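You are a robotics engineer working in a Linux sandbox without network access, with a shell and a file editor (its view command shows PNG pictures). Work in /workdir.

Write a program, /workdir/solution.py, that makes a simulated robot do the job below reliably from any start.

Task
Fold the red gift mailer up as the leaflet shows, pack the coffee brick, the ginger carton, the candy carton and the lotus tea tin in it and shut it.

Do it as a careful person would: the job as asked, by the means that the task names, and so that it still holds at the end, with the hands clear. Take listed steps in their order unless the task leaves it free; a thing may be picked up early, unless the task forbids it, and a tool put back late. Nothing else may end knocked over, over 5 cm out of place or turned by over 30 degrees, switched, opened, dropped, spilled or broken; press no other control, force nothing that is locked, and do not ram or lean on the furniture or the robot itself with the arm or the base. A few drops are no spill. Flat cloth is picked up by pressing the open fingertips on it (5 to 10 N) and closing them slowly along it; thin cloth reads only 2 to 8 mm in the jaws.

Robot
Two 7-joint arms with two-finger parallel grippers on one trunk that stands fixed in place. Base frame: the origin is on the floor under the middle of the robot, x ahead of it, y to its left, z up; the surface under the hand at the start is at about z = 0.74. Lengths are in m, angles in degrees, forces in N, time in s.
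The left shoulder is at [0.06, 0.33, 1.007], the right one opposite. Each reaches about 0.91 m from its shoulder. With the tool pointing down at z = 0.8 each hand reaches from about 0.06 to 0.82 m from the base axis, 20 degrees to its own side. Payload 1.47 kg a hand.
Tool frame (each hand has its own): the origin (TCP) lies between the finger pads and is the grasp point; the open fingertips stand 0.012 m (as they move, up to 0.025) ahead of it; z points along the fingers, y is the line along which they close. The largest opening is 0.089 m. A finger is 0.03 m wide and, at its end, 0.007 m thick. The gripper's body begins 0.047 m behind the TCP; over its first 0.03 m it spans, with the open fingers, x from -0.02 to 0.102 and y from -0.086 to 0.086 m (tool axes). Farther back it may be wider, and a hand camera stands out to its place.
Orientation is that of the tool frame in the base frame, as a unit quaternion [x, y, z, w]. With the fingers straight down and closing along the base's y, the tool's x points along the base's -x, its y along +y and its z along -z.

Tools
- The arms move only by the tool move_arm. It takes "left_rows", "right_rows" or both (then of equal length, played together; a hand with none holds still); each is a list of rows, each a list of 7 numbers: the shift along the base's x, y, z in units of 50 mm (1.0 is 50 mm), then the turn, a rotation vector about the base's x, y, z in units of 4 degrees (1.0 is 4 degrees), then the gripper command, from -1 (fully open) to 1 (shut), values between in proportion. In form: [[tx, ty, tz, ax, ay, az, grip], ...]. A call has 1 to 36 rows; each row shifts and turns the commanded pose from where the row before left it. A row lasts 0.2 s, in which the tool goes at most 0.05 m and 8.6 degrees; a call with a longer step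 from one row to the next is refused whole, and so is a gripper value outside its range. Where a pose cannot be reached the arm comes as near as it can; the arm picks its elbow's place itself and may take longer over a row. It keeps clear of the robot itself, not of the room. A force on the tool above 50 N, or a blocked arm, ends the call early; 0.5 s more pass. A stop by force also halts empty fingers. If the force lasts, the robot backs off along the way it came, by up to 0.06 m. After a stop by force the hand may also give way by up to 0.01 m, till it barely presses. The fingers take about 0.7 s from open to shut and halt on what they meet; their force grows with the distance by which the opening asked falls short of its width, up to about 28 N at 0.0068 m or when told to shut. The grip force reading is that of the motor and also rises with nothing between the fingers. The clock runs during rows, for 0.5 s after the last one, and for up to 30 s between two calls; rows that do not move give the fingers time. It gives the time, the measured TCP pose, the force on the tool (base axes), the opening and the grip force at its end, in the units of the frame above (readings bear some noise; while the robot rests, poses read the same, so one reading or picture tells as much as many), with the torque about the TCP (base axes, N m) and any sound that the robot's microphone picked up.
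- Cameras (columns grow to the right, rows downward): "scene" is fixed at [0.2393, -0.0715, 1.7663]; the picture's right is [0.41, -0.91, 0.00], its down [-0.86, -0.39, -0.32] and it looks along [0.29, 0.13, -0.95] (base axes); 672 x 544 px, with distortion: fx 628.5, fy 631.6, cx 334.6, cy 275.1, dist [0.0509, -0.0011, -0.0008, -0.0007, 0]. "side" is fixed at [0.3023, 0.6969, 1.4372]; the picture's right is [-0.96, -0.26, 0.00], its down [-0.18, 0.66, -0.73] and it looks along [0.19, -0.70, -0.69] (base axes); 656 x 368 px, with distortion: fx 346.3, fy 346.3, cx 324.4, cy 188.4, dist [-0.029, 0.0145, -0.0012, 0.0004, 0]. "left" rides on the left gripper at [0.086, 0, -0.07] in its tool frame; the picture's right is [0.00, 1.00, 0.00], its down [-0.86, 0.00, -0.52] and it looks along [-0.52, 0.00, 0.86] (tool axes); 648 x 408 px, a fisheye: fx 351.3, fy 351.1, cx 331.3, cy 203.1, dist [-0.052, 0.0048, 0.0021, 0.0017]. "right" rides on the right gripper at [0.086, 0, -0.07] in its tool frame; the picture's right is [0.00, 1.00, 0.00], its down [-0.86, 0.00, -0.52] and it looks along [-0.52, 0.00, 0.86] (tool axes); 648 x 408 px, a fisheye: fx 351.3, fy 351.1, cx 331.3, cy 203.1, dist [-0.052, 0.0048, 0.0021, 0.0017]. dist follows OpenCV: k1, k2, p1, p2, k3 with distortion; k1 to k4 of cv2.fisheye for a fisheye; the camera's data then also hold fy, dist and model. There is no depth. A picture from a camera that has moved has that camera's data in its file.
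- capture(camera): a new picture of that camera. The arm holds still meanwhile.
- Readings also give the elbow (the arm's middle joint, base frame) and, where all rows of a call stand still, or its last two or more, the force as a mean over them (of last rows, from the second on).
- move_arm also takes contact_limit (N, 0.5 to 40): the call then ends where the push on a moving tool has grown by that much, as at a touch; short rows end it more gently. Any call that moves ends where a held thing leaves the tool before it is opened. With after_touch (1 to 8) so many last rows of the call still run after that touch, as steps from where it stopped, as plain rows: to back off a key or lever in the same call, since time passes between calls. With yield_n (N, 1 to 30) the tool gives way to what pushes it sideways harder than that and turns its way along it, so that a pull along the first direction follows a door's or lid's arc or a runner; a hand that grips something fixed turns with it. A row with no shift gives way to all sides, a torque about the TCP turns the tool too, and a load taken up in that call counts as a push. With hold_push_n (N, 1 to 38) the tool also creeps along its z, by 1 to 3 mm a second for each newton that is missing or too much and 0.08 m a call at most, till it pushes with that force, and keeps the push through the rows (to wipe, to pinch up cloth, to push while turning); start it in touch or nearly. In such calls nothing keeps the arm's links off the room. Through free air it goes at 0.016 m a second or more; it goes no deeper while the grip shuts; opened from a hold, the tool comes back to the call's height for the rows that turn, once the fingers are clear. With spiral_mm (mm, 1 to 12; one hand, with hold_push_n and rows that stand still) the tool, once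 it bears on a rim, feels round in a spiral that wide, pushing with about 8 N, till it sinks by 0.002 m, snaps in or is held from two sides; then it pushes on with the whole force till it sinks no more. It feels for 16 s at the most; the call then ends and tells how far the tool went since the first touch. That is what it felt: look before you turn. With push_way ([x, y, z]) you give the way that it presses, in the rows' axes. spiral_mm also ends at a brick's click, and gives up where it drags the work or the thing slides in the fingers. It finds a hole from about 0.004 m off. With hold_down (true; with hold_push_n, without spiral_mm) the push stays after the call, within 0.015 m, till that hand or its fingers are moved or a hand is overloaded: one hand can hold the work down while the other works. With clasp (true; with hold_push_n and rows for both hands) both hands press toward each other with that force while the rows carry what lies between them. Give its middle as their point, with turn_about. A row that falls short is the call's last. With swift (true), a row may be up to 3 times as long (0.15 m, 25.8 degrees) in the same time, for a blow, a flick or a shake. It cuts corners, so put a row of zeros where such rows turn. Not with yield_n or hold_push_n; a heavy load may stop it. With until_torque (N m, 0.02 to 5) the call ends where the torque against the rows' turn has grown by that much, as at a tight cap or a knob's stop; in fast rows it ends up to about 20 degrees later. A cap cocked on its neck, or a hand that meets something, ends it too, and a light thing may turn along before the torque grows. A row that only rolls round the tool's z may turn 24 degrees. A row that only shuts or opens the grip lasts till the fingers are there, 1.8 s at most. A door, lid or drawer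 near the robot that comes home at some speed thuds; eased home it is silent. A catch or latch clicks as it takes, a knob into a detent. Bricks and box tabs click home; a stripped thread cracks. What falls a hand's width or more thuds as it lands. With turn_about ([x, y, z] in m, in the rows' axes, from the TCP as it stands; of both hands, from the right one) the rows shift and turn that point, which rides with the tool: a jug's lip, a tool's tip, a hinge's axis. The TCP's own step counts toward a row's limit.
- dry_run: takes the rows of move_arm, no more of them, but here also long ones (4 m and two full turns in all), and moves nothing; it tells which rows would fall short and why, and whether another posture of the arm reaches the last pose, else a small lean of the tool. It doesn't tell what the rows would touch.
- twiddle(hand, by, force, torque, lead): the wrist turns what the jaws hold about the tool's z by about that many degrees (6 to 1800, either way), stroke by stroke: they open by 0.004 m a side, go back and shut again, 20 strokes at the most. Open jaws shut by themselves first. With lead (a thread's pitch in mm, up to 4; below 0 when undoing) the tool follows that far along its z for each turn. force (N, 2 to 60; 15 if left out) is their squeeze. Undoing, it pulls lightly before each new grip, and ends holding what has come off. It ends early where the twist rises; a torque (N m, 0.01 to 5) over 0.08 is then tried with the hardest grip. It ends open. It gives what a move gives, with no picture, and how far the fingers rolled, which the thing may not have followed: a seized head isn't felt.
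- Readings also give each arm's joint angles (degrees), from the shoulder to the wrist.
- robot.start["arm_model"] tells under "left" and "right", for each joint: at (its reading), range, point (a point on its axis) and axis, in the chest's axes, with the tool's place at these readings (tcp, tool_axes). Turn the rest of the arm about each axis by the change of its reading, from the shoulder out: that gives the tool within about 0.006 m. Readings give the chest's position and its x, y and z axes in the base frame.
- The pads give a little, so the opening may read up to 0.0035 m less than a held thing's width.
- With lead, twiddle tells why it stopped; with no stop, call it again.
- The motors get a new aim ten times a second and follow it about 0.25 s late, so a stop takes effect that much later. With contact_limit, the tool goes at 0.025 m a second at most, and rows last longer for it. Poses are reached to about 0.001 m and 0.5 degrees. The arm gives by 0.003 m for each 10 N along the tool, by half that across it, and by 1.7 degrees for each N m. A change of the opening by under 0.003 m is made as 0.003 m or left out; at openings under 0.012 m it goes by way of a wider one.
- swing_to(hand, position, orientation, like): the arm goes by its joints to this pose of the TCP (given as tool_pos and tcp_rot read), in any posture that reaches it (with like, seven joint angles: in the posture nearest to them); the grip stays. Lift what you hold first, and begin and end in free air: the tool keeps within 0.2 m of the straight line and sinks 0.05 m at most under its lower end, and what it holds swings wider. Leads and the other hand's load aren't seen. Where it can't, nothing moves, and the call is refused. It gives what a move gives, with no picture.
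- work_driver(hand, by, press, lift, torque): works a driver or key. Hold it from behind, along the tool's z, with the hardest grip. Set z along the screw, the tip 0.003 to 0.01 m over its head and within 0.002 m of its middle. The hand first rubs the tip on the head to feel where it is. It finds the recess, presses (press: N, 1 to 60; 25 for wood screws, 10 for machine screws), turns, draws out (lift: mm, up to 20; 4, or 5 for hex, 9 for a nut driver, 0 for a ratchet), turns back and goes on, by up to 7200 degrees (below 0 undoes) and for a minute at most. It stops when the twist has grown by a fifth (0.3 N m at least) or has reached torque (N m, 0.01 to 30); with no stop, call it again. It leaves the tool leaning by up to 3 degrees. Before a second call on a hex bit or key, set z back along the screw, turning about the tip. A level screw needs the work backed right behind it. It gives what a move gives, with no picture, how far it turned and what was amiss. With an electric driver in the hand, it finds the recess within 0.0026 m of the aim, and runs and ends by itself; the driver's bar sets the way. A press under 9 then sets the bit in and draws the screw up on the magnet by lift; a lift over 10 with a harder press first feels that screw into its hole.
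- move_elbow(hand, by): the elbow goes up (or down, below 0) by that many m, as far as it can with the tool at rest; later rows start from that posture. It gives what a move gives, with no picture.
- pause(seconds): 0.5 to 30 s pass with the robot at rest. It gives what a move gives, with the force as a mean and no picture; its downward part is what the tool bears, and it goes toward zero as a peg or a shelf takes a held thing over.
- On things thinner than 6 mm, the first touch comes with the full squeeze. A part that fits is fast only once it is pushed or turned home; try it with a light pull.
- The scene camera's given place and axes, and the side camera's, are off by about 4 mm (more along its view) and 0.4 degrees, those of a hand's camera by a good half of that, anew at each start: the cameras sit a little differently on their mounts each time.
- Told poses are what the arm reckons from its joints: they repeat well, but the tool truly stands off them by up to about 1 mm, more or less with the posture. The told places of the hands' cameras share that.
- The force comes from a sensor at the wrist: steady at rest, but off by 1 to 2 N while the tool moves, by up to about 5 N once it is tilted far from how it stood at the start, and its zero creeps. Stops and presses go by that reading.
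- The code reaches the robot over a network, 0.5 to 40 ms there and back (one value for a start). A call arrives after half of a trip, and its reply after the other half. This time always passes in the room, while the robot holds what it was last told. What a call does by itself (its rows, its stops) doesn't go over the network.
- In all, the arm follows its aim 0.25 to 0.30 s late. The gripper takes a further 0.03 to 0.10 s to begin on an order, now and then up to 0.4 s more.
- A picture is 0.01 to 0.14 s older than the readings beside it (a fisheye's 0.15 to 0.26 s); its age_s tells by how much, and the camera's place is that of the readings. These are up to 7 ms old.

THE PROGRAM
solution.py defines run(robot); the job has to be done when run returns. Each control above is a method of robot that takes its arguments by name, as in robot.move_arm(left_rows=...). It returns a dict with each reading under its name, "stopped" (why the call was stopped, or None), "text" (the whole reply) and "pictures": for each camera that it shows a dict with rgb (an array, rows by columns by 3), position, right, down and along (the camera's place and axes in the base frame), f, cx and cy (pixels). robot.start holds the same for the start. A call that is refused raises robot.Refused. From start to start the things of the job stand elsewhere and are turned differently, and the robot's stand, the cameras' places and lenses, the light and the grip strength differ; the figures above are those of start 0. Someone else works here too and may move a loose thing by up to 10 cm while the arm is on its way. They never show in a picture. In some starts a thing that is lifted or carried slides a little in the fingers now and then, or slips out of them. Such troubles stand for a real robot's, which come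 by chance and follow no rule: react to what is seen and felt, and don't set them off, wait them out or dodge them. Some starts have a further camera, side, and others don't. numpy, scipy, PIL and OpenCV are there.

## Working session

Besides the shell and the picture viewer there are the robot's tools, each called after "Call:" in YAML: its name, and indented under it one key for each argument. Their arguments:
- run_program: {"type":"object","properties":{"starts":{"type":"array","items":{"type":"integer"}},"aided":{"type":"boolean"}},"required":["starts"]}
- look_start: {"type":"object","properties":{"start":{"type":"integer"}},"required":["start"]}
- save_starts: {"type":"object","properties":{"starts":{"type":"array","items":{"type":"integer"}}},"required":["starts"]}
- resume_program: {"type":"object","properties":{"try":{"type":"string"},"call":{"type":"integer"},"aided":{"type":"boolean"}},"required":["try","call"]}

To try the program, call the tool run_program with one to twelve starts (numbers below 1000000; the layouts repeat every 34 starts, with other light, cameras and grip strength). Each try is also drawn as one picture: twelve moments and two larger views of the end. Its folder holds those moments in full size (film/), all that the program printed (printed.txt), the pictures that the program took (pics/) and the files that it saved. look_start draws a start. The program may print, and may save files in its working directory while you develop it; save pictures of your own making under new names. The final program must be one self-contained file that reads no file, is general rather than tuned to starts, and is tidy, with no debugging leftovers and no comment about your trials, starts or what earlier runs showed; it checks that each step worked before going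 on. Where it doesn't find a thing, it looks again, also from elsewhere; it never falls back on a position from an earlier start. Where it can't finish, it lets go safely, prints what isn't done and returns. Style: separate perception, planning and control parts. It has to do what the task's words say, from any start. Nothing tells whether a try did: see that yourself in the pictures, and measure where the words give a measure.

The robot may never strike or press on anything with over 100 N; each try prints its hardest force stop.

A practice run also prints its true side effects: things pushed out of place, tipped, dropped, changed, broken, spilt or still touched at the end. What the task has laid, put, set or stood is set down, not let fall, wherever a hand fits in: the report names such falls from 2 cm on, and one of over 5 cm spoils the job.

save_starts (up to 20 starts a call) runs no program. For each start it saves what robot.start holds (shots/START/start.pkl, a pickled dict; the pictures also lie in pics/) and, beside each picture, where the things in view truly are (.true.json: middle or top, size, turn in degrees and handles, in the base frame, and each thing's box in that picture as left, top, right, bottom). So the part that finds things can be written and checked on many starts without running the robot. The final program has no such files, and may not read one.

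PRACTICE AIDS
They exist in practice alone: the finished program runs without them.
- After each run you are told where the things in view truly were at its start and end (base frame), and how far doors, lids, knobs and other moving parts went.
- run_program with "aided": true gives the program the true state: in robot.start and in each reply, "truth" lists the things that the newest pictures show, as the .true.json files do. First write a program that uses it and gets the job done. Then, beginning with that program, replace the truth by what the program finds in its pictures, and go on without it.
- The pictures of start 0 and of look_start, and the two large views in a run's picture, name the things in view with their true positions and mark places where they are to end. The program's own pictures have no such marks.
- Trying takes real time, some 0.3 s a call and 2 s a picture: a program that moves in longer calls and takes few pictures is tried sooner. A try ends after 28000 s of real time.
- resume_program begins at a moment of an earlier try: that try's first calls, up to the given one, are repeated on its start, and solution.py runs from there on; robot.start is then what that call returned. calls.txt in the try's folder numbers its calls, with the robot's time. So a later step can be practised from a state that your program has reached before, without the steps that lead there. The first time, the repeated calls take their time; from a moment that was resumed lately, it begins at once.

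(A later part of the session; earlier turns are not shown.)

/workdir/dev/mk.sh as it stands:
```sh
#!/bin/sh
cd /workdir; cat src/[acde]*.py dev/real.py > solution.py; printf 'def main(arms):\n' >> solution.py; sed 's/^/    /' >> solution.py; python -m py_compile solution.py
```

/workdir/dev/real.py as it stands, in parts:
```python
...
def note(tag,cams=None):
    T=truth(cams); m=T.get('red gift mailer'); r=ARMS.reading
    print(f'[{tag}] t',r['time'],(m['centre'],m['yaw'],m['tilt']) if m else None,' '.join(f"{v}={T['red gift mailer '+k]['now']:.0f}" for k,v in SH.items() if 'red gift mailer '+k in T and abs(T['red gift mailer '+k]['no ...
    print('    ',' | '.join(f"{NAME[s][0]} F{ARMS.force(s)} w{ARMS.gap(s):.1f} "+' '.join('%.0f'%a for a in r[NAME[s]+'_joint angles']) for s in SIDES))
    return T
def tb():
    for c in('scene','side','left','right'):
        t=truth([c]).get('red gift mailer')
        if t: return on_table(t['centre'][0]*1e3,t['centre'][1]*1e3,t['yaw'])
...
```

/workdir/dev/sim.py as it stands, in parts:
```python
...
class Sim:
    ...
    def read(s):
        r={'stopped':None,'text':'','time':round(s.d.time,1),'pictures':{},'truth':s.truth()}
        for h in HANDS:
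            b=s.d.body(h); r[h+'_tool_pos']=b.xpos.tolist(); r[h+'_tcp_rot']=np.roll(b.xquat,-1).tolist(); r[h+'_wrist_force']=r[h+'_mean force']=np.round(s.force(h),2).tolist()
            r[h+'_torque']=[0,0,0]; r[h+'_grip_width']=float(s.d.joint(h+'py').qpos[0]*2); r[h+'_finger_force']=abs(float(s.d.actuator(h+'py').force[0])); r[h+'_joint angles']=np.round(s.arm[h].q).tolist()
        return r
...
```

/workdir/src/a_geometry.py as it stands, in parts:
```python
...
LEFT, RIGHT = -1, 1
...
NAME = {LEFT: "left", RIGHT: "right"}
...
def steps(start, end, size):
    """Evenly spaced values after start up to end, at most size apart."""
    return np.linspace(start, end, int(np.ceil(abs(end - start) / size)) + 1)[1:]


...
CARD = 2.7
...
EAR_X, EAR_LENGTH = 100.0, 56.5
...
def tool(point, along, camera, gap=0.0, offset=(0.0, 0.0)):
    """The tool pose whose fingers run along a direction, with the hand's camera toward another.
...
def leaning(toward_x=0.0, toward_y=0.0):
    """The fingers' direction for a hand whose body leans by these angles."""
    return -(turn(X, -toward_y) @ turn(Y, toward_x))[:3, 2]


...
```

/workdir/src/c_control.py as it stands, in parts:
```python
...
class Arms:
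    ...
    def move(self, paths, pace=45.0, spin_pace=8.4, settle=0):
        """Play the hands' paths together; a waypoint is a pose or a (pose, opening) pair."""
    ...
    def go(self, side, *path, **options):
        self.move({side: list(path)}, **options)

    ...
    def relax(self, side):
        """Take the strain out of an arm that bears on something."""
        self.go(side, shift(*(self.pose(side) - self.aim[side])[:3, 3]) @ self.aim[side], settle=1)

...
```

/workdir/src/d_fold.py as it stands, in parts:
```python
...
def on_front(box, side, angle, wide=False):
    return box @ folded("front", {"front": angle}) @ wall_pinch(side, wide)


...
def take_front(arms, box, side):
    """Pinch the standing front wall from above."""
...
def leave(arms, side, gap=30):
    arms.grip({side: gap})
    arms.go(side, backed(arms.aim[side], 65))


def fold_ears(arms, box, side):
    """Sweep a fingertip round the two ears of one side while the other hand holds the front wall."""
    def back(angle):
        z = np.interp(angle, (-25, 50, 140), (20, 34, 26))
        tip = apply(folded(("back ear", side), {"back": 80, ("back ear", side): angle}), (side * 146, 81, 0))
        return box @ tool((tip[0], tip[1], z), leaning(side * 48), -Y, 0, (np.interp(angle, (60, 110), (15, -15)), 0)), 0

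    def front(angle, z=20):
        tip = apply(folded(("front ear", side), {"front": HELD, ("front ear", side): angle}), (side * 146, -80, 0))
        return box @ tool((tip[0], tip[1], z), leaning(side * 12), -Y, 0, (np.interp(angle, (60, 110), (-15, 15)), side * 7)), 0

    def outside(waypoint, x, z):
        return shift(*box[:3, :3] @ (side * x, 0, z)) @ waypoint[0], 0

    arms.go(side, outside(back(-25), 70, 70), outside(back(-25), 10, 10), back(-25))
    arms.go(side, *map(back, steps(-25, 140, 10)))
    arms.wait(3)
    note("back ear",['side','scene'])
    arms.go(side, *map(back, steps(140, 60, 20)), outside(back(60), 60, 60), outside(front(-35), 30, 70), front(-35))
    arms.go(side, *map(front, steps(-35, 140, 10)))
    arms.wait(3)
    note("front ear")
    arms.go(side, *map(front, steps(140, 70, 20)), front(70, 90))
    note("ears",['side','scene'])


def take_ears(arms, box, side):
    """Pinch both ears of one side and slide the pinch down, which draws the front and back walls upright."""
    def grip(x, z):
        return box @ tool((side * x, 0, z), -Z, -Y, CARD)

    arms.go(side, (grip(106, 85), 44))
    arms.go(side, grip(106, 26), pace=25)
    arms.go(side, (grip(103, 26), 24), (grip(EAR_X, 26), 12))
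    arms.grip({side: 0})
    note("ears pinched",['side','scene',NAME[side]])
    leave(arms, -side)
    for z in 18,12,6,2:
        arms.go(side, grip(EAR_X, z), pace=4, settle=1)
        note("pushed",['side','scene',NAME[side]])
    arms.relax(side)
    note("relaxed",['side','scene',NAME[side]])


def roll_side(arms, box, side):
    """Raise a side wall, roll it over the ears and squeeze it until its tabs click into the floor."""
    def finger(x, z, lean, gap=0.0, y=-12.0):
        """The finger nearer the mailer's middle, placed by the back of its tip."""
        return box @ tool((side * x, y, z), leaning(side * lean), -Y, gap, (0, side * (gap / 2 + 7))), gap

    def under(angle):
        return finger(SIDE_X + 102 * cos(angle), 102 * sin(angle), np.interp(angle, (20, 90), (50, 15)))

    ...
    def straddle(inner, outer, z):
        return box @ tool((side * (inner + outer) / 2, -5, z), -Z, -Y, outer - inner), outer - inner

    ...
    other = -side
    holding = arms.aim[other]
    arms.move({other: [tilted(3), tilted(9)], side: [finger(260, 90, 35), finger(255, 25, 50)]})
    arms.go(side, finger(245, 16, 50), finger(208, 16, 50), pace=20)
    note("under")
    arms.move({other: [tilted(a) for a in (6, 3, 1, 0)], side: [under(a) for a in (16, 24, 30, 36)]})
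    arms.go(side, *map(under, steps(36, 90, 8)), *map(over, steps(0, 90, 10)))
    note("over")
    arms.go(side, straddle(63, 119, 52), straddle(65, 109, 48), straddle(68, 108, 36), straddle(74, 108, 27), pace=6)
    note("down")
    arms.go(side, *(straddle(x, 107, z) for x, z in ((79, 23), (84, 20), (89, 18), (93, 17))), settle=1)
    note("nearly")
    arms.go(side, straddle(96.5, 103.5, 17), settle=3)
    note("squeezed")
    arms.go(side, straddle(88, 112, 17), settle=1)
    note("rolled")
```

View /workdir/runs/038_start0/film.png

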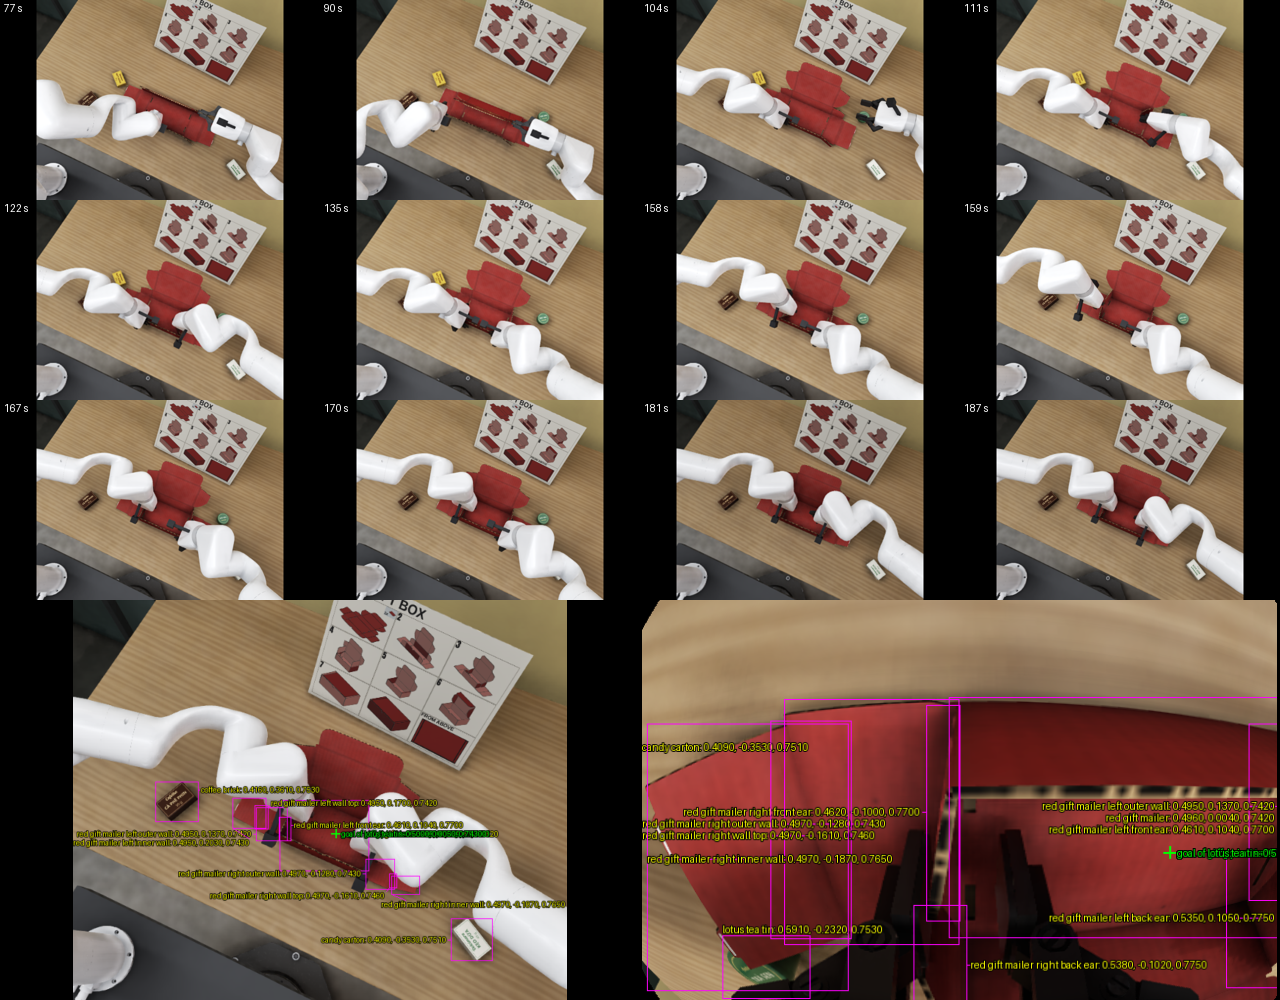

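```bash
cd /workdir; python - <<'EOF'
s=open('src/d_fold.py').read()
s=s.replace("steps(-25, 140, 10)","steps(-25, 158, 10)").replace("steps(140, 60, 20)","steps(158, 60, 20)").replace("steps(-35, 140, 10)","steps(-35, 158, 10)").replace("steps(140, 70, 20)","steps(158, 70, 20)")
a=s.index("def take_ears"); b=s.index("def roll_side")
s=s[:a]+'''def take_ears(arms, box, side, back=73):
    """Pinch both ears of one side and push them down, which draws the front and back walls upright."""
    def grip(z):
        return box @ tool((side * EAR_X, 0, z), -Z, -Y, CARD)

    other = -side
    arms.move({side: [(grip(85), 40)], other: [on_front(box, other, a, True) for a in (80, back)]})
    arms.go(side, grip(20), pace=25)
    arms.go(side, (grip(20), 12))
    arms.grip({side: 0})
    note("ears pinched",['side','scene',NAME[side]])
    leave(arms, other)
    for z in 14,8,3,-1:
        arms.go(side, grip(z), pace=4, settle=1)
        note("pushed",['side','scene'])
    arms.relax(side)
    note("relaxed",['side','scene',NAME[side]])


'''+s[b:]
open('src/d_fold.py','w').write(s)
EOF
dev/mk.sh <<'EOF'
arms.asked[LEFT]=0
box=tb(); fold_ears(arms,box,RIGHT); take_front(arms,box,RIGHT); leave(arms,LEFT); fold_ears(arms,box,LEFT); box=tb(); take_ears(arms,box,LEFT); roll_side(arms,box,RIGHT)
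note('end',['side','scene','right'])
EOF
```

```text
(no output)
```

Call:
resume_program:
  try: "037_start0"
  call: 66
  aided: true

```text
start 0: the program ran to its end; ended at 189 s after 74 calls; force stops 0; side effects: tet box left front ear is still touched; tet box left back ear is still touched; tet box right inner is still touched; picture: runs/039_start0/film.png
truly, at the start (base frame, m): red gift mailer middle [0.429, 0.037, 0.741], turned -93.0 degrees; coffee brick middle [0.416, 0.361, 0.753], turned -22.0 degrees; red gift mailer inside top [0.433, 0.037, 0.743], turned -93.0 degrees; ginger carton middle [0.571, 0.282, 0.752], turned -132.0 degrees; candy carton middle [0.409, -0.353, 0.751], turned 60.0 degrees; lotus tea tin middle [0.6, -0.232, 0.753], turned 126.0 degrees; red gift mailer right inner wall middle [0.419, -0.161, 0.741], turned to 0.0 degrees (shut 90.0, open 0.0); red gift mailer right wall top middle [0.421, -0.129, 0.741], turned to 0.0 degrees (shut 90.0, open 0.0); red gift mailer right outer wall middle [0.422, -0.096, 0.741], turned to -0.0 degrees (shut 90.0, open 0.0); red gift mailer right front ear middle [0.334, -0.086, 0.741], turned to -0.0 degrees (shut 90.0, open 0.0); red gift mailer right back ear middle [0.511, -0.094, 0.741], turned to 0.0 degrees (shut 90.0, open 0.0); red gift mailer left wall top middle [0.437, 0.202, 0.741], turned to 0.0 degrees (shut 90.0, open 0.0); red gift mailer left inner wall middle [0.438, 0.235, 0.741], turned to 0.0 degrees (shut 90.0, open 0.0); red gift mailer left outer wall middle [0.435, 0.17, 0.741], turned to -0.0 degrees (shut 90.0, open 0.0); red gift mailer left front ear middle [0.346, 0.168, 0.741], turned to -0.0 degrees (shut 90.0, open 0.0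); red gift mailer left back ear middle [0.524, 0.159, 0.741], turned to 0.0 degrees (shut 90.0, open 0.0)
truly, at the end (base frame, m): red gift mailer middle [0.494, 0.006, 0.742], turned -90.0 degrees; coffee brick middle [0.416, 0.361, 0.753], turned -22.0 degrees; red gift mailer inside top [0.498, 0.006, 0.743], turned -90.0 degrees; ginger carton middle [0.571, 0.282, 0.752], turned -132.0 degrees; candy carton middle [0.409, -0.353, 0.751], turned 60.0 degrees; lotus tea tin middle [0.591, -0.233, 0.753], turned 126.0 degrees; red gift mailer right inner wall middle [0.494, -0.087, 0.775], turned to 109.6 degrees (shut 90.0, open 0.0); red gift mailer right outer wall middle [0.494, -0.098, 0.771], turned to 89.5 degrees (shut 90.0, open 0.0); red gift mailer right wall top middle [0.494, -0.095, 0.802], turned to 60.9 degrees (shut 90.0, open 0.0); red gift mailer right front ear middle [0.46, -0.094, 0.77], turned to 89.5 degrees (shut 90.0, open 0.0); red gift mailer left back ear middle [0.531, 0.106, 0.774], turned to 88.6 degrees (shut 90.0, open 0.0); red gift mailer left front ear middle [0.46, 0.106, 0.771], turned to 88.6 degrees (shut 90.0, open 0.0); red gift mailer left outer wall middle [0.494, 0.139, 0.743], turned to 0.8 degrees (shut 90.0, open 0.0); red gift mailer right back ear middle [0.532, -0.094, 0.773], turned to 89.5 degrees (shut 90.0, open 0.0); red gift mailer left wall top middle [0.494, 0.172, 0.743], turned to 0.2 degrees (shut 90.0, open 0.0); red gift mailer left inner wall middle [0.494, 0.204, 0.744], turned to 0.0 degrees (shut 90.0, open 0.0)
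truly, parts that move: red gift mailer right inner wall turns from 90 (shut) to 0 (open) degrees: 0 at the start, 0 to 114.3 on the way, 109.6 at the end; red gift mailer right wall top turns from 90 (shut) to 0 (open) degrees: 0 at the start, 0 to 65.6 on the way, 60.9 at the end; red gift mailer right outer wall turns from 90 (shut) to 0 (open) degrees: -0 at the start, -0 to 90.3 on the way, 89.5 at the end; red gift mailer right front ear turns from 90 (shut) to 0 (open) degrees: -0 at the start, -16.2 to 156.5 on the way, 89.5 at the end; red gift mailer right back ear turns from 90 (shut) to 0 (open) degrees: 0 at the start, -1.1 to 151.6 on the way, 89.5 at the end; red gift mailer left wall top turns from 90 (shut) to 0 (open) degrees: 0 at the start, 0 to 0.2 on the way, 0.2 at the end; red gift mailer left inner wall turns from 90 (shut) to 0 (open) degrees: 0 at the start, 0 to 0 on the way, 0 at the end; red gift mailer left outer wall turns from 90 (shut) to 0 (open) degrees: -0 at the start, -0 to 8.4 on the way, 0.8 at the end
=73 B=68 rf=89 lf=91 lb=91
     l F[-3.8  0.4 10.9] w3.2 139 -64 -101 118 -70 70 -109 | r F[0.2 0.4 0. ] w30.1 99 -18 -77 159 -28 1 -46
[pushed] t 170.8 ([0.493, 0.006, 0.742], -90.0, 0) F=76 B=70 rf=89 lf=92 lb=92
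     l F[-2.  -0.5 15.2] w3.2 140 -64 -101 118 -71 69 -108 | r F[ 0.3  0.3 -0.1] w30.1 99 -18 -77 159 -28 1 -46
[pushed] t 172.0 ([0.493, 0.006, 0.741], -90.0, 0) F=84 B=77 rf=89 lf=90 lb=90
     l F[-0.2 -0.3 10.9] w2.9 140 -64 -102 118 -72 68 -108 | r F[ 0.2  0.1 -0.1] w30.1 99 -18 -77 159 -28 1 -46
[pushed] t 173.0 ([0.493, 0.006, 0.741], -90.0, 0) F=89 B=82 rf=89 lf=90 lb=90
     l F[0.3 0.1 9.1] w2.9 140 -65 -102 118 -72 68 -108 | r F[ 0.2  0.3 -0.2] w30.1 99 -18 -77 159 -28 1 -46
[relaxed] t 173.9 ([0.494, 0.007, 0.742], -90.0, 0) F=89 B=82 rf=89 lf=90 lb=90
     l F[-0.1  0.2  0.5] w2.9 140 -65 -103 118 -72 68 -109 | r F[ 0.2  0.3 -0.1] w30.1 99 -18 -77 159 -28 1 -46
   miss right 176.9 [-0.4  0.7 -2. ] F 0.9 ["left joints allow a turn about the tool's z of: [60.0, -330.0]", "right joints allow a turn about the tool's z of: [360.0, -20.0]"]
[under] t 178.1 ([0.493, 0.009, 0.757], -90.0, 8) F=89 B=82 Lo=8 lf=90 lb=90
     l F[-0.1 -0.5  0.2] w2.9 132 -68 -101 122 -73 62 -112 | r F[0.4 1.  0.2] w0.0 95 -84 -109 132 -49 43 -160
[over] t 183.2 ([0.494, 0.008, 0.742], -90.0, 0) Ro=90 Rt=61 Ri=35 rf=90 lf=91 rb=90 lb=91
     l F[ 0.2  0.5 -0.1] w3.2 140 -65 -102 118 -72 69 -108 | r F[-0.1 -0.2  3.2] w56.3 144 -46 -106 118 -53 60 -114
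[down] t 185.1 ([0.494, 0.007, 0.742], -90.0, 0) Ro=90 Rt=64 Ri=86 rf=90 lf=90 rb=90 lb=90
     l F[-0.4 -0.9 -0.2] w3.2 140 -66 -102 117 -72 69 -109 | r F[0.9 1.3 1.4] w33.9 146 -49 -110 118 -57 57 -113
[nearly] t 186.7 ([0.494, 0.006, 0.742], -90.0, 0) Ro=90 Rt=66 Ri=111 rf=90 lf=89 rb=90 lb=89
     l F[-0.6 -1.4 -0.4] w3.2 140 -66 -102 118 -72 69 -109 | r F[0.3 2.3 1.2] w14.1 145 -49 -111 120 -58 56 -113
[squeezed] t 188.2 ([0.494, 0.006, 0.742], -90.0, 0) Ro=90 Rt=66 Ri=114 rf=90 lf=88 rb=90 lb=88
     l F[-0.  -2.  -0.1] w3.2 140 -66 -102 118 -72 69 -109 | r F[0.3 2.1 0.2] w9.1 146 -49 -111 120 -58 56 -113
[rolled] t 189.4 ([0.494, 0.006, 0.742], -90.0, 0) Ro=90 Rt=61 Ri=110 rf=90 lf=89 rb=90 lb=89
     l F[ 0.  -1.5 -0.2] w3.2 140 -66 -102 118 -72 69 -109 | r F[0.6 1.3 0.4] w24.0 145 -49 -111 120 -58 56 -113
[end] t 189.4 ([0.494, 0.006, 0.742], -90.0, 0) Ro=90 Rt=61 Ri=110 rf=90 lf=89 rb=90 lb=89
     l F[ 0.  -1.5 -0.2] w3.2 140 -66 -102 118 -72 69 -109 | r F[0.6 1.3 0.4] w24.0 145 -49 -111 120 -58 56 -113
```

```bash
cd /workdir; cat runs/039_start0/printed.txt | cut -c1-110 | head -34
```

```text
[back ear] t 115.3 ([0.495, 0.006, 0.742], -90.0, 0) F=87 B=68 rf=-16 rb=151
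     l F[ 0.6 -0.   0.1] w2.9 123 -63 -101 138 -73 40 -18 | r F[-0.5  0.5  0.2] w0.0 126 -75 -111 124 -44 25 -
[front ear] t 126.8 ([0.494, 0.006, 0.742], -90.0, 0) F=88 B=68 rf=156 rb=86
     l F[-0.5  0.4 -0.1] w2.9 123 -63 -101 138 -72 40 -19 | r F[ 0.7 -0.2  0.4] w0.0 144 -44 -114 127 -49 38 -
[ears] t 128.7 ([0.494, 0.006, 0.742], -90.0, 0) F=87 rf=89 rb=86
     l F[-0.2  0.3  0.1] w2.9 123 -63 -101 138 -73 40 -19 | r F[ 0.3 -0.3  0.2] w0.0 122 -39 -96 132 -40 46 -1
   miss right 131.5 [-0.7 -0.4 -2.1] F 0.5 ["right joints allow a turn about the tool's z of: [270.0, -160.0]"
[back ear] t 148.0 ([0.494, 0.006, 0.742], -90.0, 0) F=88 B=68 rf=89 rb=86 lb=153
     l F[-0.2  0.3  0.1] w0.0 118 -97 -102 121 -70 44 -134 | r F[ 0.7 -0.1  0.6] w2.9 142 -28 -116 143 -11 13 
[front ear] t 159.4 ([0.494, 0.006, 0.742], -90.0, 0) F=88 B=68 rf=89 lf=154 rb=86 lb=87
     l F[ 0.8  0.1 -0.1] w0.0 133 -70 -98 125 -74 61 -106 | r F[-0.3  0.1  0.2] w3.2 142 -28 -116 143 -11 13 -
[ears] t 161.3 ([0.494, 0.006, 0.742], -90.0, 0) F=88 rf=89 lf=88 rb=86 lb=84
     l F[-0.1  0.1  0.1] w0.0 119 -67 -86 130 -65 68 -114 | r F[0.5 0.4 0.1] w2.9 142 -28 -116 143 -11 13 -59
[ears pinched] t 166.2 ([0.493, 0.006, 0.742], -90.0, 0) F=73 B=68 rf=89 lf=89 rb=86 lb=89
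     l F[-0.  -0.2 -0. ] w3.2 139 -64 -100 118 -70 70 -109 | r F[0.1 0.3 0.2] w2.9 159 -18 -131 154 -13 -12 -5
[pushed] t 169.7 ([0.493, 0.006, 0.741], -90.0, 0) F=73 B=68 rf=89 lf=91 lb=91
     l F[-3.8  0.4 10.9] w3.2 139 -64 -101 118 -70 70 -109 | r F[0.2 0.4 0. ] w30.1 99 -18 -77 159 -28 1 -46
[pushed] t 170.8 ([0.493, 0.006, 0.742], -90.0, 0) F=76 B=70 rf=89 lf=92 lb=92
     l F[-2.  -0.5 15.2] w3.2 140 -64 -101 118 -71 69 -108 | r F[ 0.3  0.3 -0.1] w30.1 99 -18 -77 159 -28 1 -4
[pushed] t 172.0 ([0.493, 0.006, 0.741], -90.0, 0) F=84 B=77 rf=89 lf=90 lb=90
     l F[-0.2 -0.3 10.9] w2.9 140 -64 -102 118 -72 68 -108 | r F[ 0.2  0.1 -0.1] w30.1 99 -18 -77 159 -28 1 -4
[pushed] t 173.0 ([0.493, 0.006, 0.741], -90.0, 0) F=89 B=82 rf=89 lf=90 lb=90
     l F[0.3 0.1 9.1] w2.9 140 -65 -102 118 -72 68 -108 | r F[ 0.2  0.3 -0.2] w30.1 99 -18 -77 159 -28 1 -46
[relaxed] t 173.9 ([0.494, 0.007, 0.742], -90.0, 0) F=89 B=82 rf=89 lf=90 lb=90
     l F[-0.1  0.2  0.5] w2.9 140 -65 -103 118 -72 68 -109 | r F[ 0.2  0.3 -0.1] w30.1 99 -18 -77 159 -28 1 -4
   miss right 176.9 [-0.4  0.7 -2. ] F 0.9 ["left joints allow a turn about the tool's z of: [60.0, -330.0]", 
[under] t 178.1 ([0.493, 0.009, 0.757], -90.0, 8) F=89 B=82 Lo=8 lf=90 lb=90
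     l F[-0.1 -0.5  0.2] w2.9 132 -68 -101 122 -73 62 -112 | r F[0.4 1.  0.2] w0.0 95 -84 -109 132 -49 43 -160
[over] t 183.2 ([0.494, 0.008, 0.742], -90.0, 0) Ro=90 Rt=61 Ri=35 rf=90 lf=91 rb=90 lb=91
     l F[ 0.2  0.5 -0.1] w3.2 140 -65 -102 118 -72 69 -108 | r F[-0.1 -0.2  3.2] w56.3 144 -46 -106 118 -53 60
[down] t 185.1 ([0.494, 0.007, 0.742], -90.0, 0) Ro=90 Rt=64 Ri=86 rf=90 lf=90 rb=90 lb=90
     l F[-0.4 -0.9 -0.2] w3.2 140 -66 -102 117 -72 69 -109 | r F[0.9 1.3 1.4] w33.9 146 -49 -110 118 -57 57 -1
[nearly] t 186.7 ([0.494, 0.006, 0.742], -90.0, 0) Ro=90 Rt=66 Ri=111 rf=90 lf=89 rb=90 lb=89
     l F[-0.6 -1.4 -0.4] w3.2 140 -66 -102 118 -72 69 -109 | r F[0.3 2.3 1.2] w14.1 145 -49 -111 120 -58 56 -1
```

```bash
cd /workdir; grep -n "16[0-2]\.[0-9] s" runs/039_start0/calls.txt; python - <<'EOF'
s=open('src/d_fold.py').read()
s=s.replace("grip(20)","grip(25)").replace("for z in 14,8,3,-1:","for z in 12,6,3,0:")
open('src/d_fold.py','w').write(s)
EOF
dev/mk.sh <<'EOF'
arms.asked[LEFT]=0; arms.asked[RIGHT]=0
box=tb(); take_ears(arms,box,LEFT,67); roll_side(arms,box,RIGHT)
note('end',['side','scene','right'])
EOF
```

```text
95:95 161.3 s move_arm
96:96 161.3 s capture
97:97 161.3 s capture
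98:98 161.4 s capture
99:99 162.5 s move_arm
```

Call:
resume_program:
  try: "039_start0"
  call: 95
  aided: true

```text
start 0: the program ran to its end; ended at 190 s after 43 calls; force stops 0; side effects: tet box left front ear is still touched; tet box left back ear is still touched; tet box right inner is still touched; picture: runs/040_start0/film.png
truly, at the start (base frame, m): red gift mailer middle [0.429, 0.037, 0.741], turned -93.0 degrees; coffee brick middle [0.416, 0.361, 0.753], turned -22.0 degrees; red gift mailer inside top [0.433, 0.037, 0.743], turned -93.0 degrees; ginger carton middle [0.571, 0.282, 0.752], turned -132.0 degrees; candy carton middle [0.409, -0.353, 0.751], turned 60.0 degrees; lotus tea tin middle [0.6, -0.232, 0.753], turned 126.0 degrees; red gift mailer right inner wall middle [0.419, -0.161, 0.741], turned to 0.0 degrees (shut 90.0, open 0.0); red gift mailer right wall top middle [0.421, -0.129, 0.741], turned to 0.0 degrees (shut 90.0, open 0.0); red gift mailer right outer wall middle [0.422, -0.096, 0.741], turned to -0.0 degrees (shut 90.0, open 0.0); red gift mailer right front ear middle [0.334, -0.086, 0.741], turned to -0.0 degrees (shut 90.0, open 0.0); red gift mailer right back ear middle [0.511, -0.094, 0.741], turned to 0.0 degrees (shut 90.0, open 0.0); red gift mailer left wall top middle [0.437, 0.202, 0.741], turned to 0.0 degrees (shut 90.0, open 0.0); red gift mailer left inner wall middle [0.438, 0.235, 0.741], turned to 0.0 degrees (shut 90.0, open 0.0); red gift mailer left outer wall middle [0.435, 0.17, 0.741], turned to -0.0 degrees (shut 90.0, open 0.0); red gift mailer left front ear middle [0.346, 0.168, 0.741], turned to -0.0 degrees (shut 90.0, open 0.0); red gift mailer left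 back ear middle [0.524, 0.159, 0.741], turned to 0.0 degrees (shut 90.0, open 0.0)
truly, at the end (base frame, m): red gift mailer middle [0.494, 0.004, 0.742], turned -90.0 degrees; coffee brick middle [0.416, 0.361, 0.753], turned -22.0 degrees; red gift mailer inside top [0.498, 0.004, 0.743], turned -90.0 degrees; ginger carton middle [0.571, 0.282, 0.752], turned -132.0 degrees; candy carton middle [0.409, -0.353, 0.751], turned 60.0 degrees; lotus tea tin middle [0.591, -0.233, 0.753], turned 126.0 degrees; red gift mailer right inner wall middle [0.494, -0.084, 0.773], turned to 69.0 degrees (shut 90.0, open 0.0); red gift mailer right wall top middle [0.494, -0.097, 0.8], turned to 93.2 degrees (shut 90.0, open 0.0); red gift mailer right outer wall middle [0.494, -0.1, 0.771], turned to 89.0 degrees (shut 90.0, open 0.0); red gift mailer left back ear middle [0.528, 0.104, 0.77], turned to 89.3 degrees (shut 90.0, open 0.0); red gift mailer right front ear middle [0.458, -0.096, 0.772], turned to 89.4 degrees (shut 90.0, open 0.0); red gift mailer left front ear middle [0.459, 0.104, 0.772], turned to 89.3 degrees (shut 90.0, open 0.0); red gift mailer left outer wall middle [0.494, 0.137, 0.742], turned to 0.8 degrees (shut 90.0, open 0.0); red gift mailer right back ear middle [0.528, -0.096, 0.77], turned to 89.5 degrees (shut 90.0, open 0.0); red gift mailer left wall top middle [0.494, 0.17, 0.742], turned to 0.2 degrees (shut 90.0, open 0.0); red gift mailer left inner wall middle [0.494, 0.202, 0.743], turned to 0.0 degrees (shut 90.0, open 0.0)
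truly, parts that move: red gift mailer right inner wall turns from 90 (shut) to 0 (open) degrees: 0 at the start, 0 to 70.6 on the way, 69 at the end; red gift mailer right wall top turns from 90 (shut) to 0 (open) degrees: 0 at the start, 0 to 98.4 on the way, 93.2 at the end; red gift mailer right outer wall turns from 90 (shut) to 0 (open) degrees: -0 at the start, -0 to 89.8 on the way, 89 at the end; red gift mailer right front ear turns from 90 (shut) to 0 (open) degrees: -0 at the start, -16.2 to 156.5 on the way, 89.4 at the end; red gift mailer right back ear turns from 90 (shut) to 0 (open) degrees: 0 at the start, -1.1 to 151.6 on the way, 89.5 at the end; red gift mailer left wall top turns from 90 (shut) to 0 (open) degrees: 0 at the start, 0 to 0.2 on the way, 0.2 at the end; red gift mailer left inner wall turns from 90 (shut) to 0 (open) degrees: 0 at the start, 0 to 0 on the way, 0 at the end; red gift mailer left outer wall turns from 90 (shut) to 0 (open) degrees: -0 at the start, -0 to 8 on the way, 0.8 at the end
9 lf=91 rb=86 lb=91
     l F[ 0.1  0.  -0.2] w3.2 139 -64 -100 118 -70 70 -109 | r F[0.  0.2 0. ] w2.9 176 -15 -144 158 -5 -21 -61
[pushed] t 170.1 ([0.492, 0.007, 0.741], -90.0, 0) F=69 B=70 rf=89 lf=94 lb=95
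     l F[-5.8 -0.3 17.3] w3.5 140 -64 -100 118 -70 69 -108 | r F[0.3 0.2 0. ] w30.1 89 -8 -71 160 -60 -10 -17
[pushed] t 171.2 ([0.493, 0.006, 0.741], -90.0, 0) F=78 B=81 rf=89 lf=91 lb=91
     l F[-4.   0.9 10.7] w3.2 140 -64 -102 118 -71 69 -108 | r F[0.3 0.4 0.1] w30.1 89 -8 -71 160 -60 -10 -17
[pushed] t 172.2 ([0.493, 0.006, 0.741], -90.0, 0) F=81 B=84 rf=89 lf=92 lb=92
     l F[-3.8  0.9 10.5] w3.2 140 -64 -102 118 -72 68 -108 | r F[0.2 0.3 0.1] w30.1 89 -8 -71 160 -60 -10 -17
[pushed] t 173.2 ([0.493, 0.006, 0.741], -90.0, 0) F=86 B=89 rf=89 lf=91 lb=91
     l F[-3.4  1.   8.9] w3.2 140 -65 -102 118 -72 68 -108 | r F[ 0.1  0.4 -0.2] w30.1 89 -8 -71 160 -60 -10 -17
[relaxed] t 174.1 ([0.494, 0.006, 0.742], -90.0, 0) F=86 B=89 rf=89 lf=91 lb=91
     l F[-0.1 -0.1  0.3] w3.2 140 -65 -102 118 -72 68 -108 | r F[ 0.3  0.3 -0.2] w30.1 89 -8 -71 160 -60 -10 -17
[under] t 178.4 ([0.494, 0.007, 0.756], -90.0, 8) B=89 Lo=8 lf=90 lb=90
     l F[ 0.5 -0.4  0.1] w2.9 133 -68 -101 122 -73 62 -111 | r F[0.4 0.6 0.2] w0.0 93 -91 -107 132 -57 48 -156
[over] t 183.5 ([0.494, 0.007, 0.741], -90.0, 0) Ro=89 Rt=80 Ri=11 rf=90 lf=91 rb=90 lb=91
     l F[0.1 1.3 2.2] w3.2 140 -65 -103 118 -72 68 -108 | r F[1.7 0.1 2. ] w56.8 142 -53 -101 118 -60 66 -111
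[down] t 185.5 ([0.494, 0.005, 0.741], -90.0, 0) Ro=90 Rt=98 Ri=45 rf=90 lf=90 rb=90 lb=90
     l F[ 0.  -0.2  0.3] w3.2 140 -65 -103 118 -72 68 -108 | r F[0.7 0.9 3.1] w33.9 144 -55 -105 118 -63 63 -109
[nearly] t 187.0 ([0.494, 0.006, 0.741], -90.0, 0) Ro=89 Rt=93 Ri=70 rf=89 lf=90 rb=90 lb=90
     l F[-0.6  0.9 -0.2] w2.9 140 -65 -103 118 -72 68 -108 | r F[-0.8  3.  14.3] w20.3 142 -55 -105 119 -64 62 -110
[squeezed] t 188.4 ([0.494, 0.006, 0.741], -90.0, 0) Ro=89 Rt=92 Ri=71 rf=89 lf=90 rb=90 lb=90
     l F[-0.8  0.9 -0.2] w2.9 140 -65 -103 118 -72 68 -108 | r F[-0.9  2.8 14.4] w20.3 142 -55 -105 119 -64 62 -110
[rolled] t 190.4 ([0.494, 0.004, 0.742], -90.0, 0) Ro=89 Rt=93 Ri=69 rf=89 lf=89 rb=90 lb=89
     l F[-0.5 -1.8 -0.2] w3.2 140 -65 -103 118 -72 68 -108 | r F[0.6 3.4 4.6] w25.3 143 -56 -106 119 -64 62 -110
[end] t 190.4 ([0.494, 0.004, 0.742], -90.0, 0) Ro=89 Rt=93 Ri=69 rf=89 lf=89 rb=90 lb=89
     l F[-0.5 -1.8 -0.2] w3.2 140 -65 -103 118 -72 68 -108 | r F[0.6 3.4 4.6] w25.3 143 -56 -106 119 -64 62 -110
```

```bash
cd /workdir; grep -n "17[45]\.[0-9] s" runs/040_start0/calls.txt; python - <<'EOF'
s=open('src/d_fold.py').read()
a=s.index("    arms.go(side, straddle(63, 119, 52)")
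s=s[:a]+'''    arms.go(side, straddle(63, 119, 52), straddle(65, 109, 48), straddle(68, 108, 36), straddle(73, 108, 25), pace=6)
    note("down")
    arms.go(side, *(straddle(x, 107, z) for x, z in ((77, 23), (81, 23), (85, 24))), settle=1)
    note("half")
    arms.go(side, *(straddle(x, 107, z) for x, z in ((89, 26), (93, 27))), settle=1)
    note("nearly")
    arms.go(side, straddle(96.5, 103.5, 27), settle=3)
    note("squeezed")
    arms.go(side, straddle(96.5, 103.5, 21), settle=1)
    note("pushed")
    arms.go(side, straddle(88, 112, 21), settle=1)
    note("rolled")
'''
open('src/d_fold.py','w').write(s)
EOF
dev/mk.sh <<'EOF'
arms.asked[LEFT]=0
box=tb(); roll_side(arms,box,RIGHT)
note('end',['side','scene','right'])
EOF
```

```text
118:118 174.1 s move_arm
119:119 174.1 s capture
120:120 174.2 s capture
121:121 174.2 s capture
```

Call:
resume_program:
  try: "040_start0"
  call: 118
  aided: true

```text
start 0: the program ran to its end; ended at 194 s after 23 calls; force stops 0; side effects: tet box left front ear is still touched; tet box left back ear is still touched; tet box right inner is still touched; picture: runs/041_start0/film.png
truly, at the start (base frame, m): red gift mailer middle [0.429, 0.037, 0.741], turned -93.0 degrees; coffee brick middle [0.416, 0.361, 0.753], turned -22.0 degrees; red gift mailer inside top [0.433, 0.037, 0.743], turned -93.0 degrees; ginger carton middle [0.571, 0.282, 0.752], turned -132.0 degrees; candy carton middle [0.409, -0.353, 0.751], turned 60.0 degrees; lotus tea tin middle [0.6, -0.232, 0.753], turned 126.0 degrees; red gift mailer right inner wall middle [0.419, -0.161, 0.741], turned to 0.0 degrees (shut 90.0, open 0.0); red gift mailer right wall top middle [0.421, -0.129, 0.741], turned to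 0.0 degrees (shut 90.0, open 0.0); red gift mailer right outer wall middle [0.422, -0.096, 0.741], turned to -0.0 degrees (shut 90.0, open 0.0); red gift mailer right front ear middle [0.334, -0.086, 0.741], turned to -0.0 degrees (shut 90.0, open 0.0); red gift mailer right back ear middle [0.511, -0.094, 0.741], turned to 0.0 degrees (shut 90.0, open 0.0); red gift mailer left wall top middle [0.437, 0.202, 0.741], turned to 0.0 degrees (shut 90.0, open 0.0); red gift mailer left inner wall middle [0.438, 0.235, 0.741], turned to 0.0 degrees (shut 90.0, open 0.0); red gift mailer left outer wall middle [0.435, 0.17, 0.741], turned to -0.0 degrees (shut 90.0, open 0.0); red gift mailer left front ear middle [0.346, 0.168, 0.741], turned to -0.0 degrees (shut 90.0, open 0.0); red gift mailer left back ear middle [0.524, 0.159, 0.741], turned to 0.0 degrees (shut 90.0, open 0.0)
truly, at the end (base frame, m): red gift mailer middle [0.495, 0.003, 0.742], turned -90.0 degrees; coffee brick middle [0.416, 0.361, 0.753], turned -22.0 degrees; red gift mailer inside top [0.499, 0.003, 0.743], turned -90.0 degrees; ginger carton middle [0.571, 0.282, 0.752], turned -132.0 degrees; candy carton middle [0.409, -0.353, 0.751], turned 60.0 degrees; lotus tea tin middle [0.591, -0.233, 0.753], turned 126.0 degrees; red gift mailer right inner wall middle [0.495, -0.087, 0.773], turned to 81.5 degrees (shut 90.0, open 0.0); red gift mailer right wall top middle [0.495, -0.098, 0.801], turned to 84.0 degrees (shut 90.0, open 0.0); red gift mailer right outer wall middle [0.495, -0.101, 0.771], turned to 88.8 degrees (shut 90.0, open 0.0); red gift mailer right front ear middle [0.459, -0.097, 0.772], turned to 89.4 degrees (shut 90.0, open 0.0); red gift mailer left back ear middle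 [0.529, 0.104, 0.77], turned to 89.0 degrees (shut 90.0, open 0.0); red gift mailer left front ear middle [0.459, 0.104, 0.772], turned to 88.9 degrees (shut 90.0, open 0.0); red gift mailer left outer wall middle [0.494, 0.136, 0.742], turned to 0.8 degrees (shut 90.0, open 0.0); red gift mailer right back ear middle [0.529, -0.097, 0.77], turned to 89.5 degrees (shut 90.0, open 0.0); red gift mailer left wall top middle [0.494, 0.169, 0.743], turned to 0.2 degrees (shut 90.0, open 0.0); red gift mailer left inner wall middle [0.494, 0.201, 0.743], turned to 0.0 degrees (shut 90.0, open 0.0)
truly, parts that move: red gift mailer right inner wall turns from 90 (shut) to 0 (open) degrees: 0 at the start, 0 to 86.7 on the way, 81.5 at the end; red gift mailer right wall top turns from 90 (shut) to 0 (open) degrees: 0 at the start, 0 to 97.9 on the way, 84 at the end; red gift mailer right outer wall turns from 90 (shut) to 0 (open) degrees: -0 at the start, -0 to 89.8 on the way, 88.8 at the end; red gift mailer right front ear turns from 90 (shut) to 0 (open) degrees: -0 at the start, -0 to 89.5 on the way, 89.4 at the end; red gift mailer right back ear turns from 90 (shut) to 0 (open) degrees: 0 at the start, 0 to 89.6 on the way, 89.5 at the end; red gift mailer left wall top turns from 90 (shut) to 0 (open) degrees: 0 at the start, 0 to 0.2 on the way, 0.2 at the end; red gift mailer left inner wall turns from 90 (shut) to 0 (open) degrees: 0 at the start, 0 to 0 on the way, 0 at the end; red gift mailer left outer wall turns from 90 (shut) to 0 (open) degrees: -0 at the start, -0 to 7.9 on the way, 0.8 at the end
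[under] t 178.2 ([0.494, 0.007, 0.756], -90.0, 8) B=89 Lo=8 lf=90 lb=90
     l F[-0.1 -0.2  0.5] w2.9 133 -68 -101 122 -73 62 -111 | r F[ 0.6  0.6 -0.2] w0.0 93 -91 -106 131 -56 48 -156
[over] t 183.5 ([0.494, 0.005, 0.742], -90.0, 0) Ro=90 Rt=80 Ri=12 rf=90 lf=90 rb=90 lb=90
     l F[-0.3 -0.2 -0.5] w3.2 140 -65 -103 118 -72 68 -108 | r F[1.3 0.3 2.1] w56.3 142 -53 -101 117 -59 66 -111
[down] t 185.5 ([0.494, 0.005, 0.742], -90.0, 0) Ro=90 Rt=98 Ri=47 rf=90 lf=90 rb=90 lb=90
     l F[-0.1 -0.2 -0.2] w2.9 140 -65 -103 118 -72 68 -108 | r F[0.6 1.  3. ] w34.7 144 -56 -105 117 -63 63 -110
   >> 187.1 stopped in row 4 (right hand): the held thing left the tool; the commanded pose is now the measured one
[half] t 188.0 ([0.495, 0.004, 0.742], -90.0, 0) Ro=89 Rt=94 Ri=67 rf=89 lf=89 rb=90 lb=89
     l F[ 0.1 -0.7 -0.1] w3.2 140 -65 -103 118 -72 68 -108 | r F[ 0.1  0.7 -0.2] w22.4 143 -55 -105 118 -63 63 -110
[nearly] t 189.7 ([0.494, 0.001, 0.743], -90.0, 1) Ro=89 Rt=86 Ri=79 rf=89 lf=88 rb=90 lb=88
     l F[-0.6 -2.9 -0.3] w3.2 140 -65 -102 118 -72 68 -109 | r F[ 0.4  3.  -0.5] w19.2 142 -55 -104 119 -63 62 -111
[squeezed] t 191.1 ([0.495, 0.002, 0.743], -90.0, 1) Ro=89 Rt=83 Ri=84 rf=89 lf=88 rb=90 lb=88
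     l F[-0.1 -2.5 -0.2] w3.2 140 -65 -102 118 -72 68 -109 | r F[ 0.2  2.7 -0.1] w17.9 142 -55 -104 119 -63 62 -111
[pushed] t 192.0 ([0.495, 0.003, 0.742], -90.0, 0) Ro=89 Rt=81 Ri=87 rf=89 lf=88 rb=90 lb=89
     l F[ 0.  -1.9  0.1] w3.2 140 -65 -103 118 -72 68 -108 | r F[-0.4  1.9  5.3] w17.6 142 -56 -105 119 -64 62 -110
[rolled] t 193.6 ([0.495, 0.003, 0.742], -90.0, 0) Ro=89 Rt=84 Ri=82 rf=89 lf=89 rb=90 lb=89
     l F[ 0.2 -1.1  0. ] w3.2 140 -65 -102 118 -72 68 -108 | r F[-0.2  1.2  0.4] w24.3 142 -55 -105 119 -64 62 -110
[end] t 193.6 ([0.495, 0.003, 0.742], -90.0, 0) Ro=89 Rt=84 Ri=82 rf=89 lf=89 rb=90 lb=89
     l F[ 0.2 -1.1  0. ] w3.2 140 -65 -102 118 -72 68 -108 | r F[-0.2  1.2  0.4] w24.3 142 -55 -105 119 -64 62 -110
```

```bash
cd /workdir; ls runs/041_start0/pics | grep png | tr '\n' ' '; f=$(ls runs/041_start0/pics/*right.png | tail -1); python -c "
import cv2,sys
a=cv2.imread('$f'); cv2.imwrite('view/c.png',cv2.resize(a,None,fx=2.2,fy=2.2,interpolation=cv2.INTER_CUBIC))"
```

```text
154_scene.png 157_side.png 161_side.png 163_side.png 166_side.png 168_side.png 170_side.png 172_side.png 175_side.png 176_side.png 177_scene.png 178_right.png 
```

View /workdir/view/c.png

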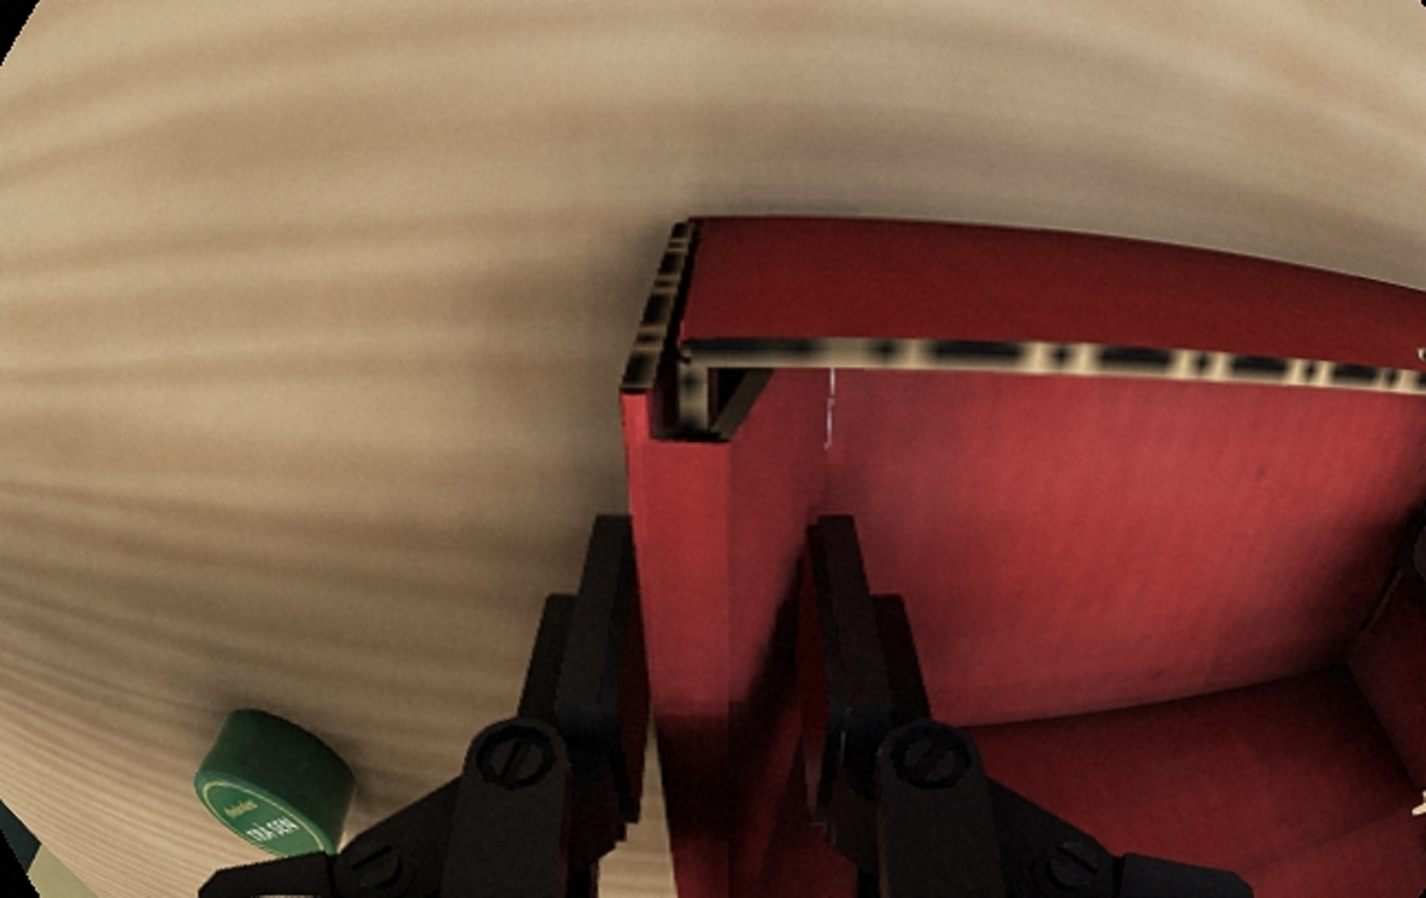

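```bash
cd /workdir; tail -6 runs/041_start0/calls.txt; dev/mk.sh <<'EOF'
arms.asked[LEFT]=0
box=tb(); side=RIGHT
def straddle(inner, outer, z, lean=0):
    return box @ tool((side * (inner + outer) / 2, -5, z), leaning(side*lean), -Y, outer - inner), outer - inner
arms.go(side,straddle(76,109,21),straddle(76,109,6),pace=6,settle=1); note('low')
arms.go(side,straddle(84,106,6),straddle(88,105.5,7),settle=2); note('a')
arms.go(side,straddle(92,105,8),settle=2); note('b')
arms.go(side,straddle(97,103,9),settle=3); note('c')
arms.go(side,straddle(97,103,9,5),settle=2); note('d')
arms.go(side,straddle(97,103,6,0),settle=2); note('e')
arms.go(side,straddle(84,112,8),settle=2)
note('end',['side','scene','right'])
EOF
```

```text
136 192.0 s capture
137 193.6 s move_arm
138 193.6 s capture
139 193.6 s capture
140 193.7 s capture
141 193.7 s capture
```

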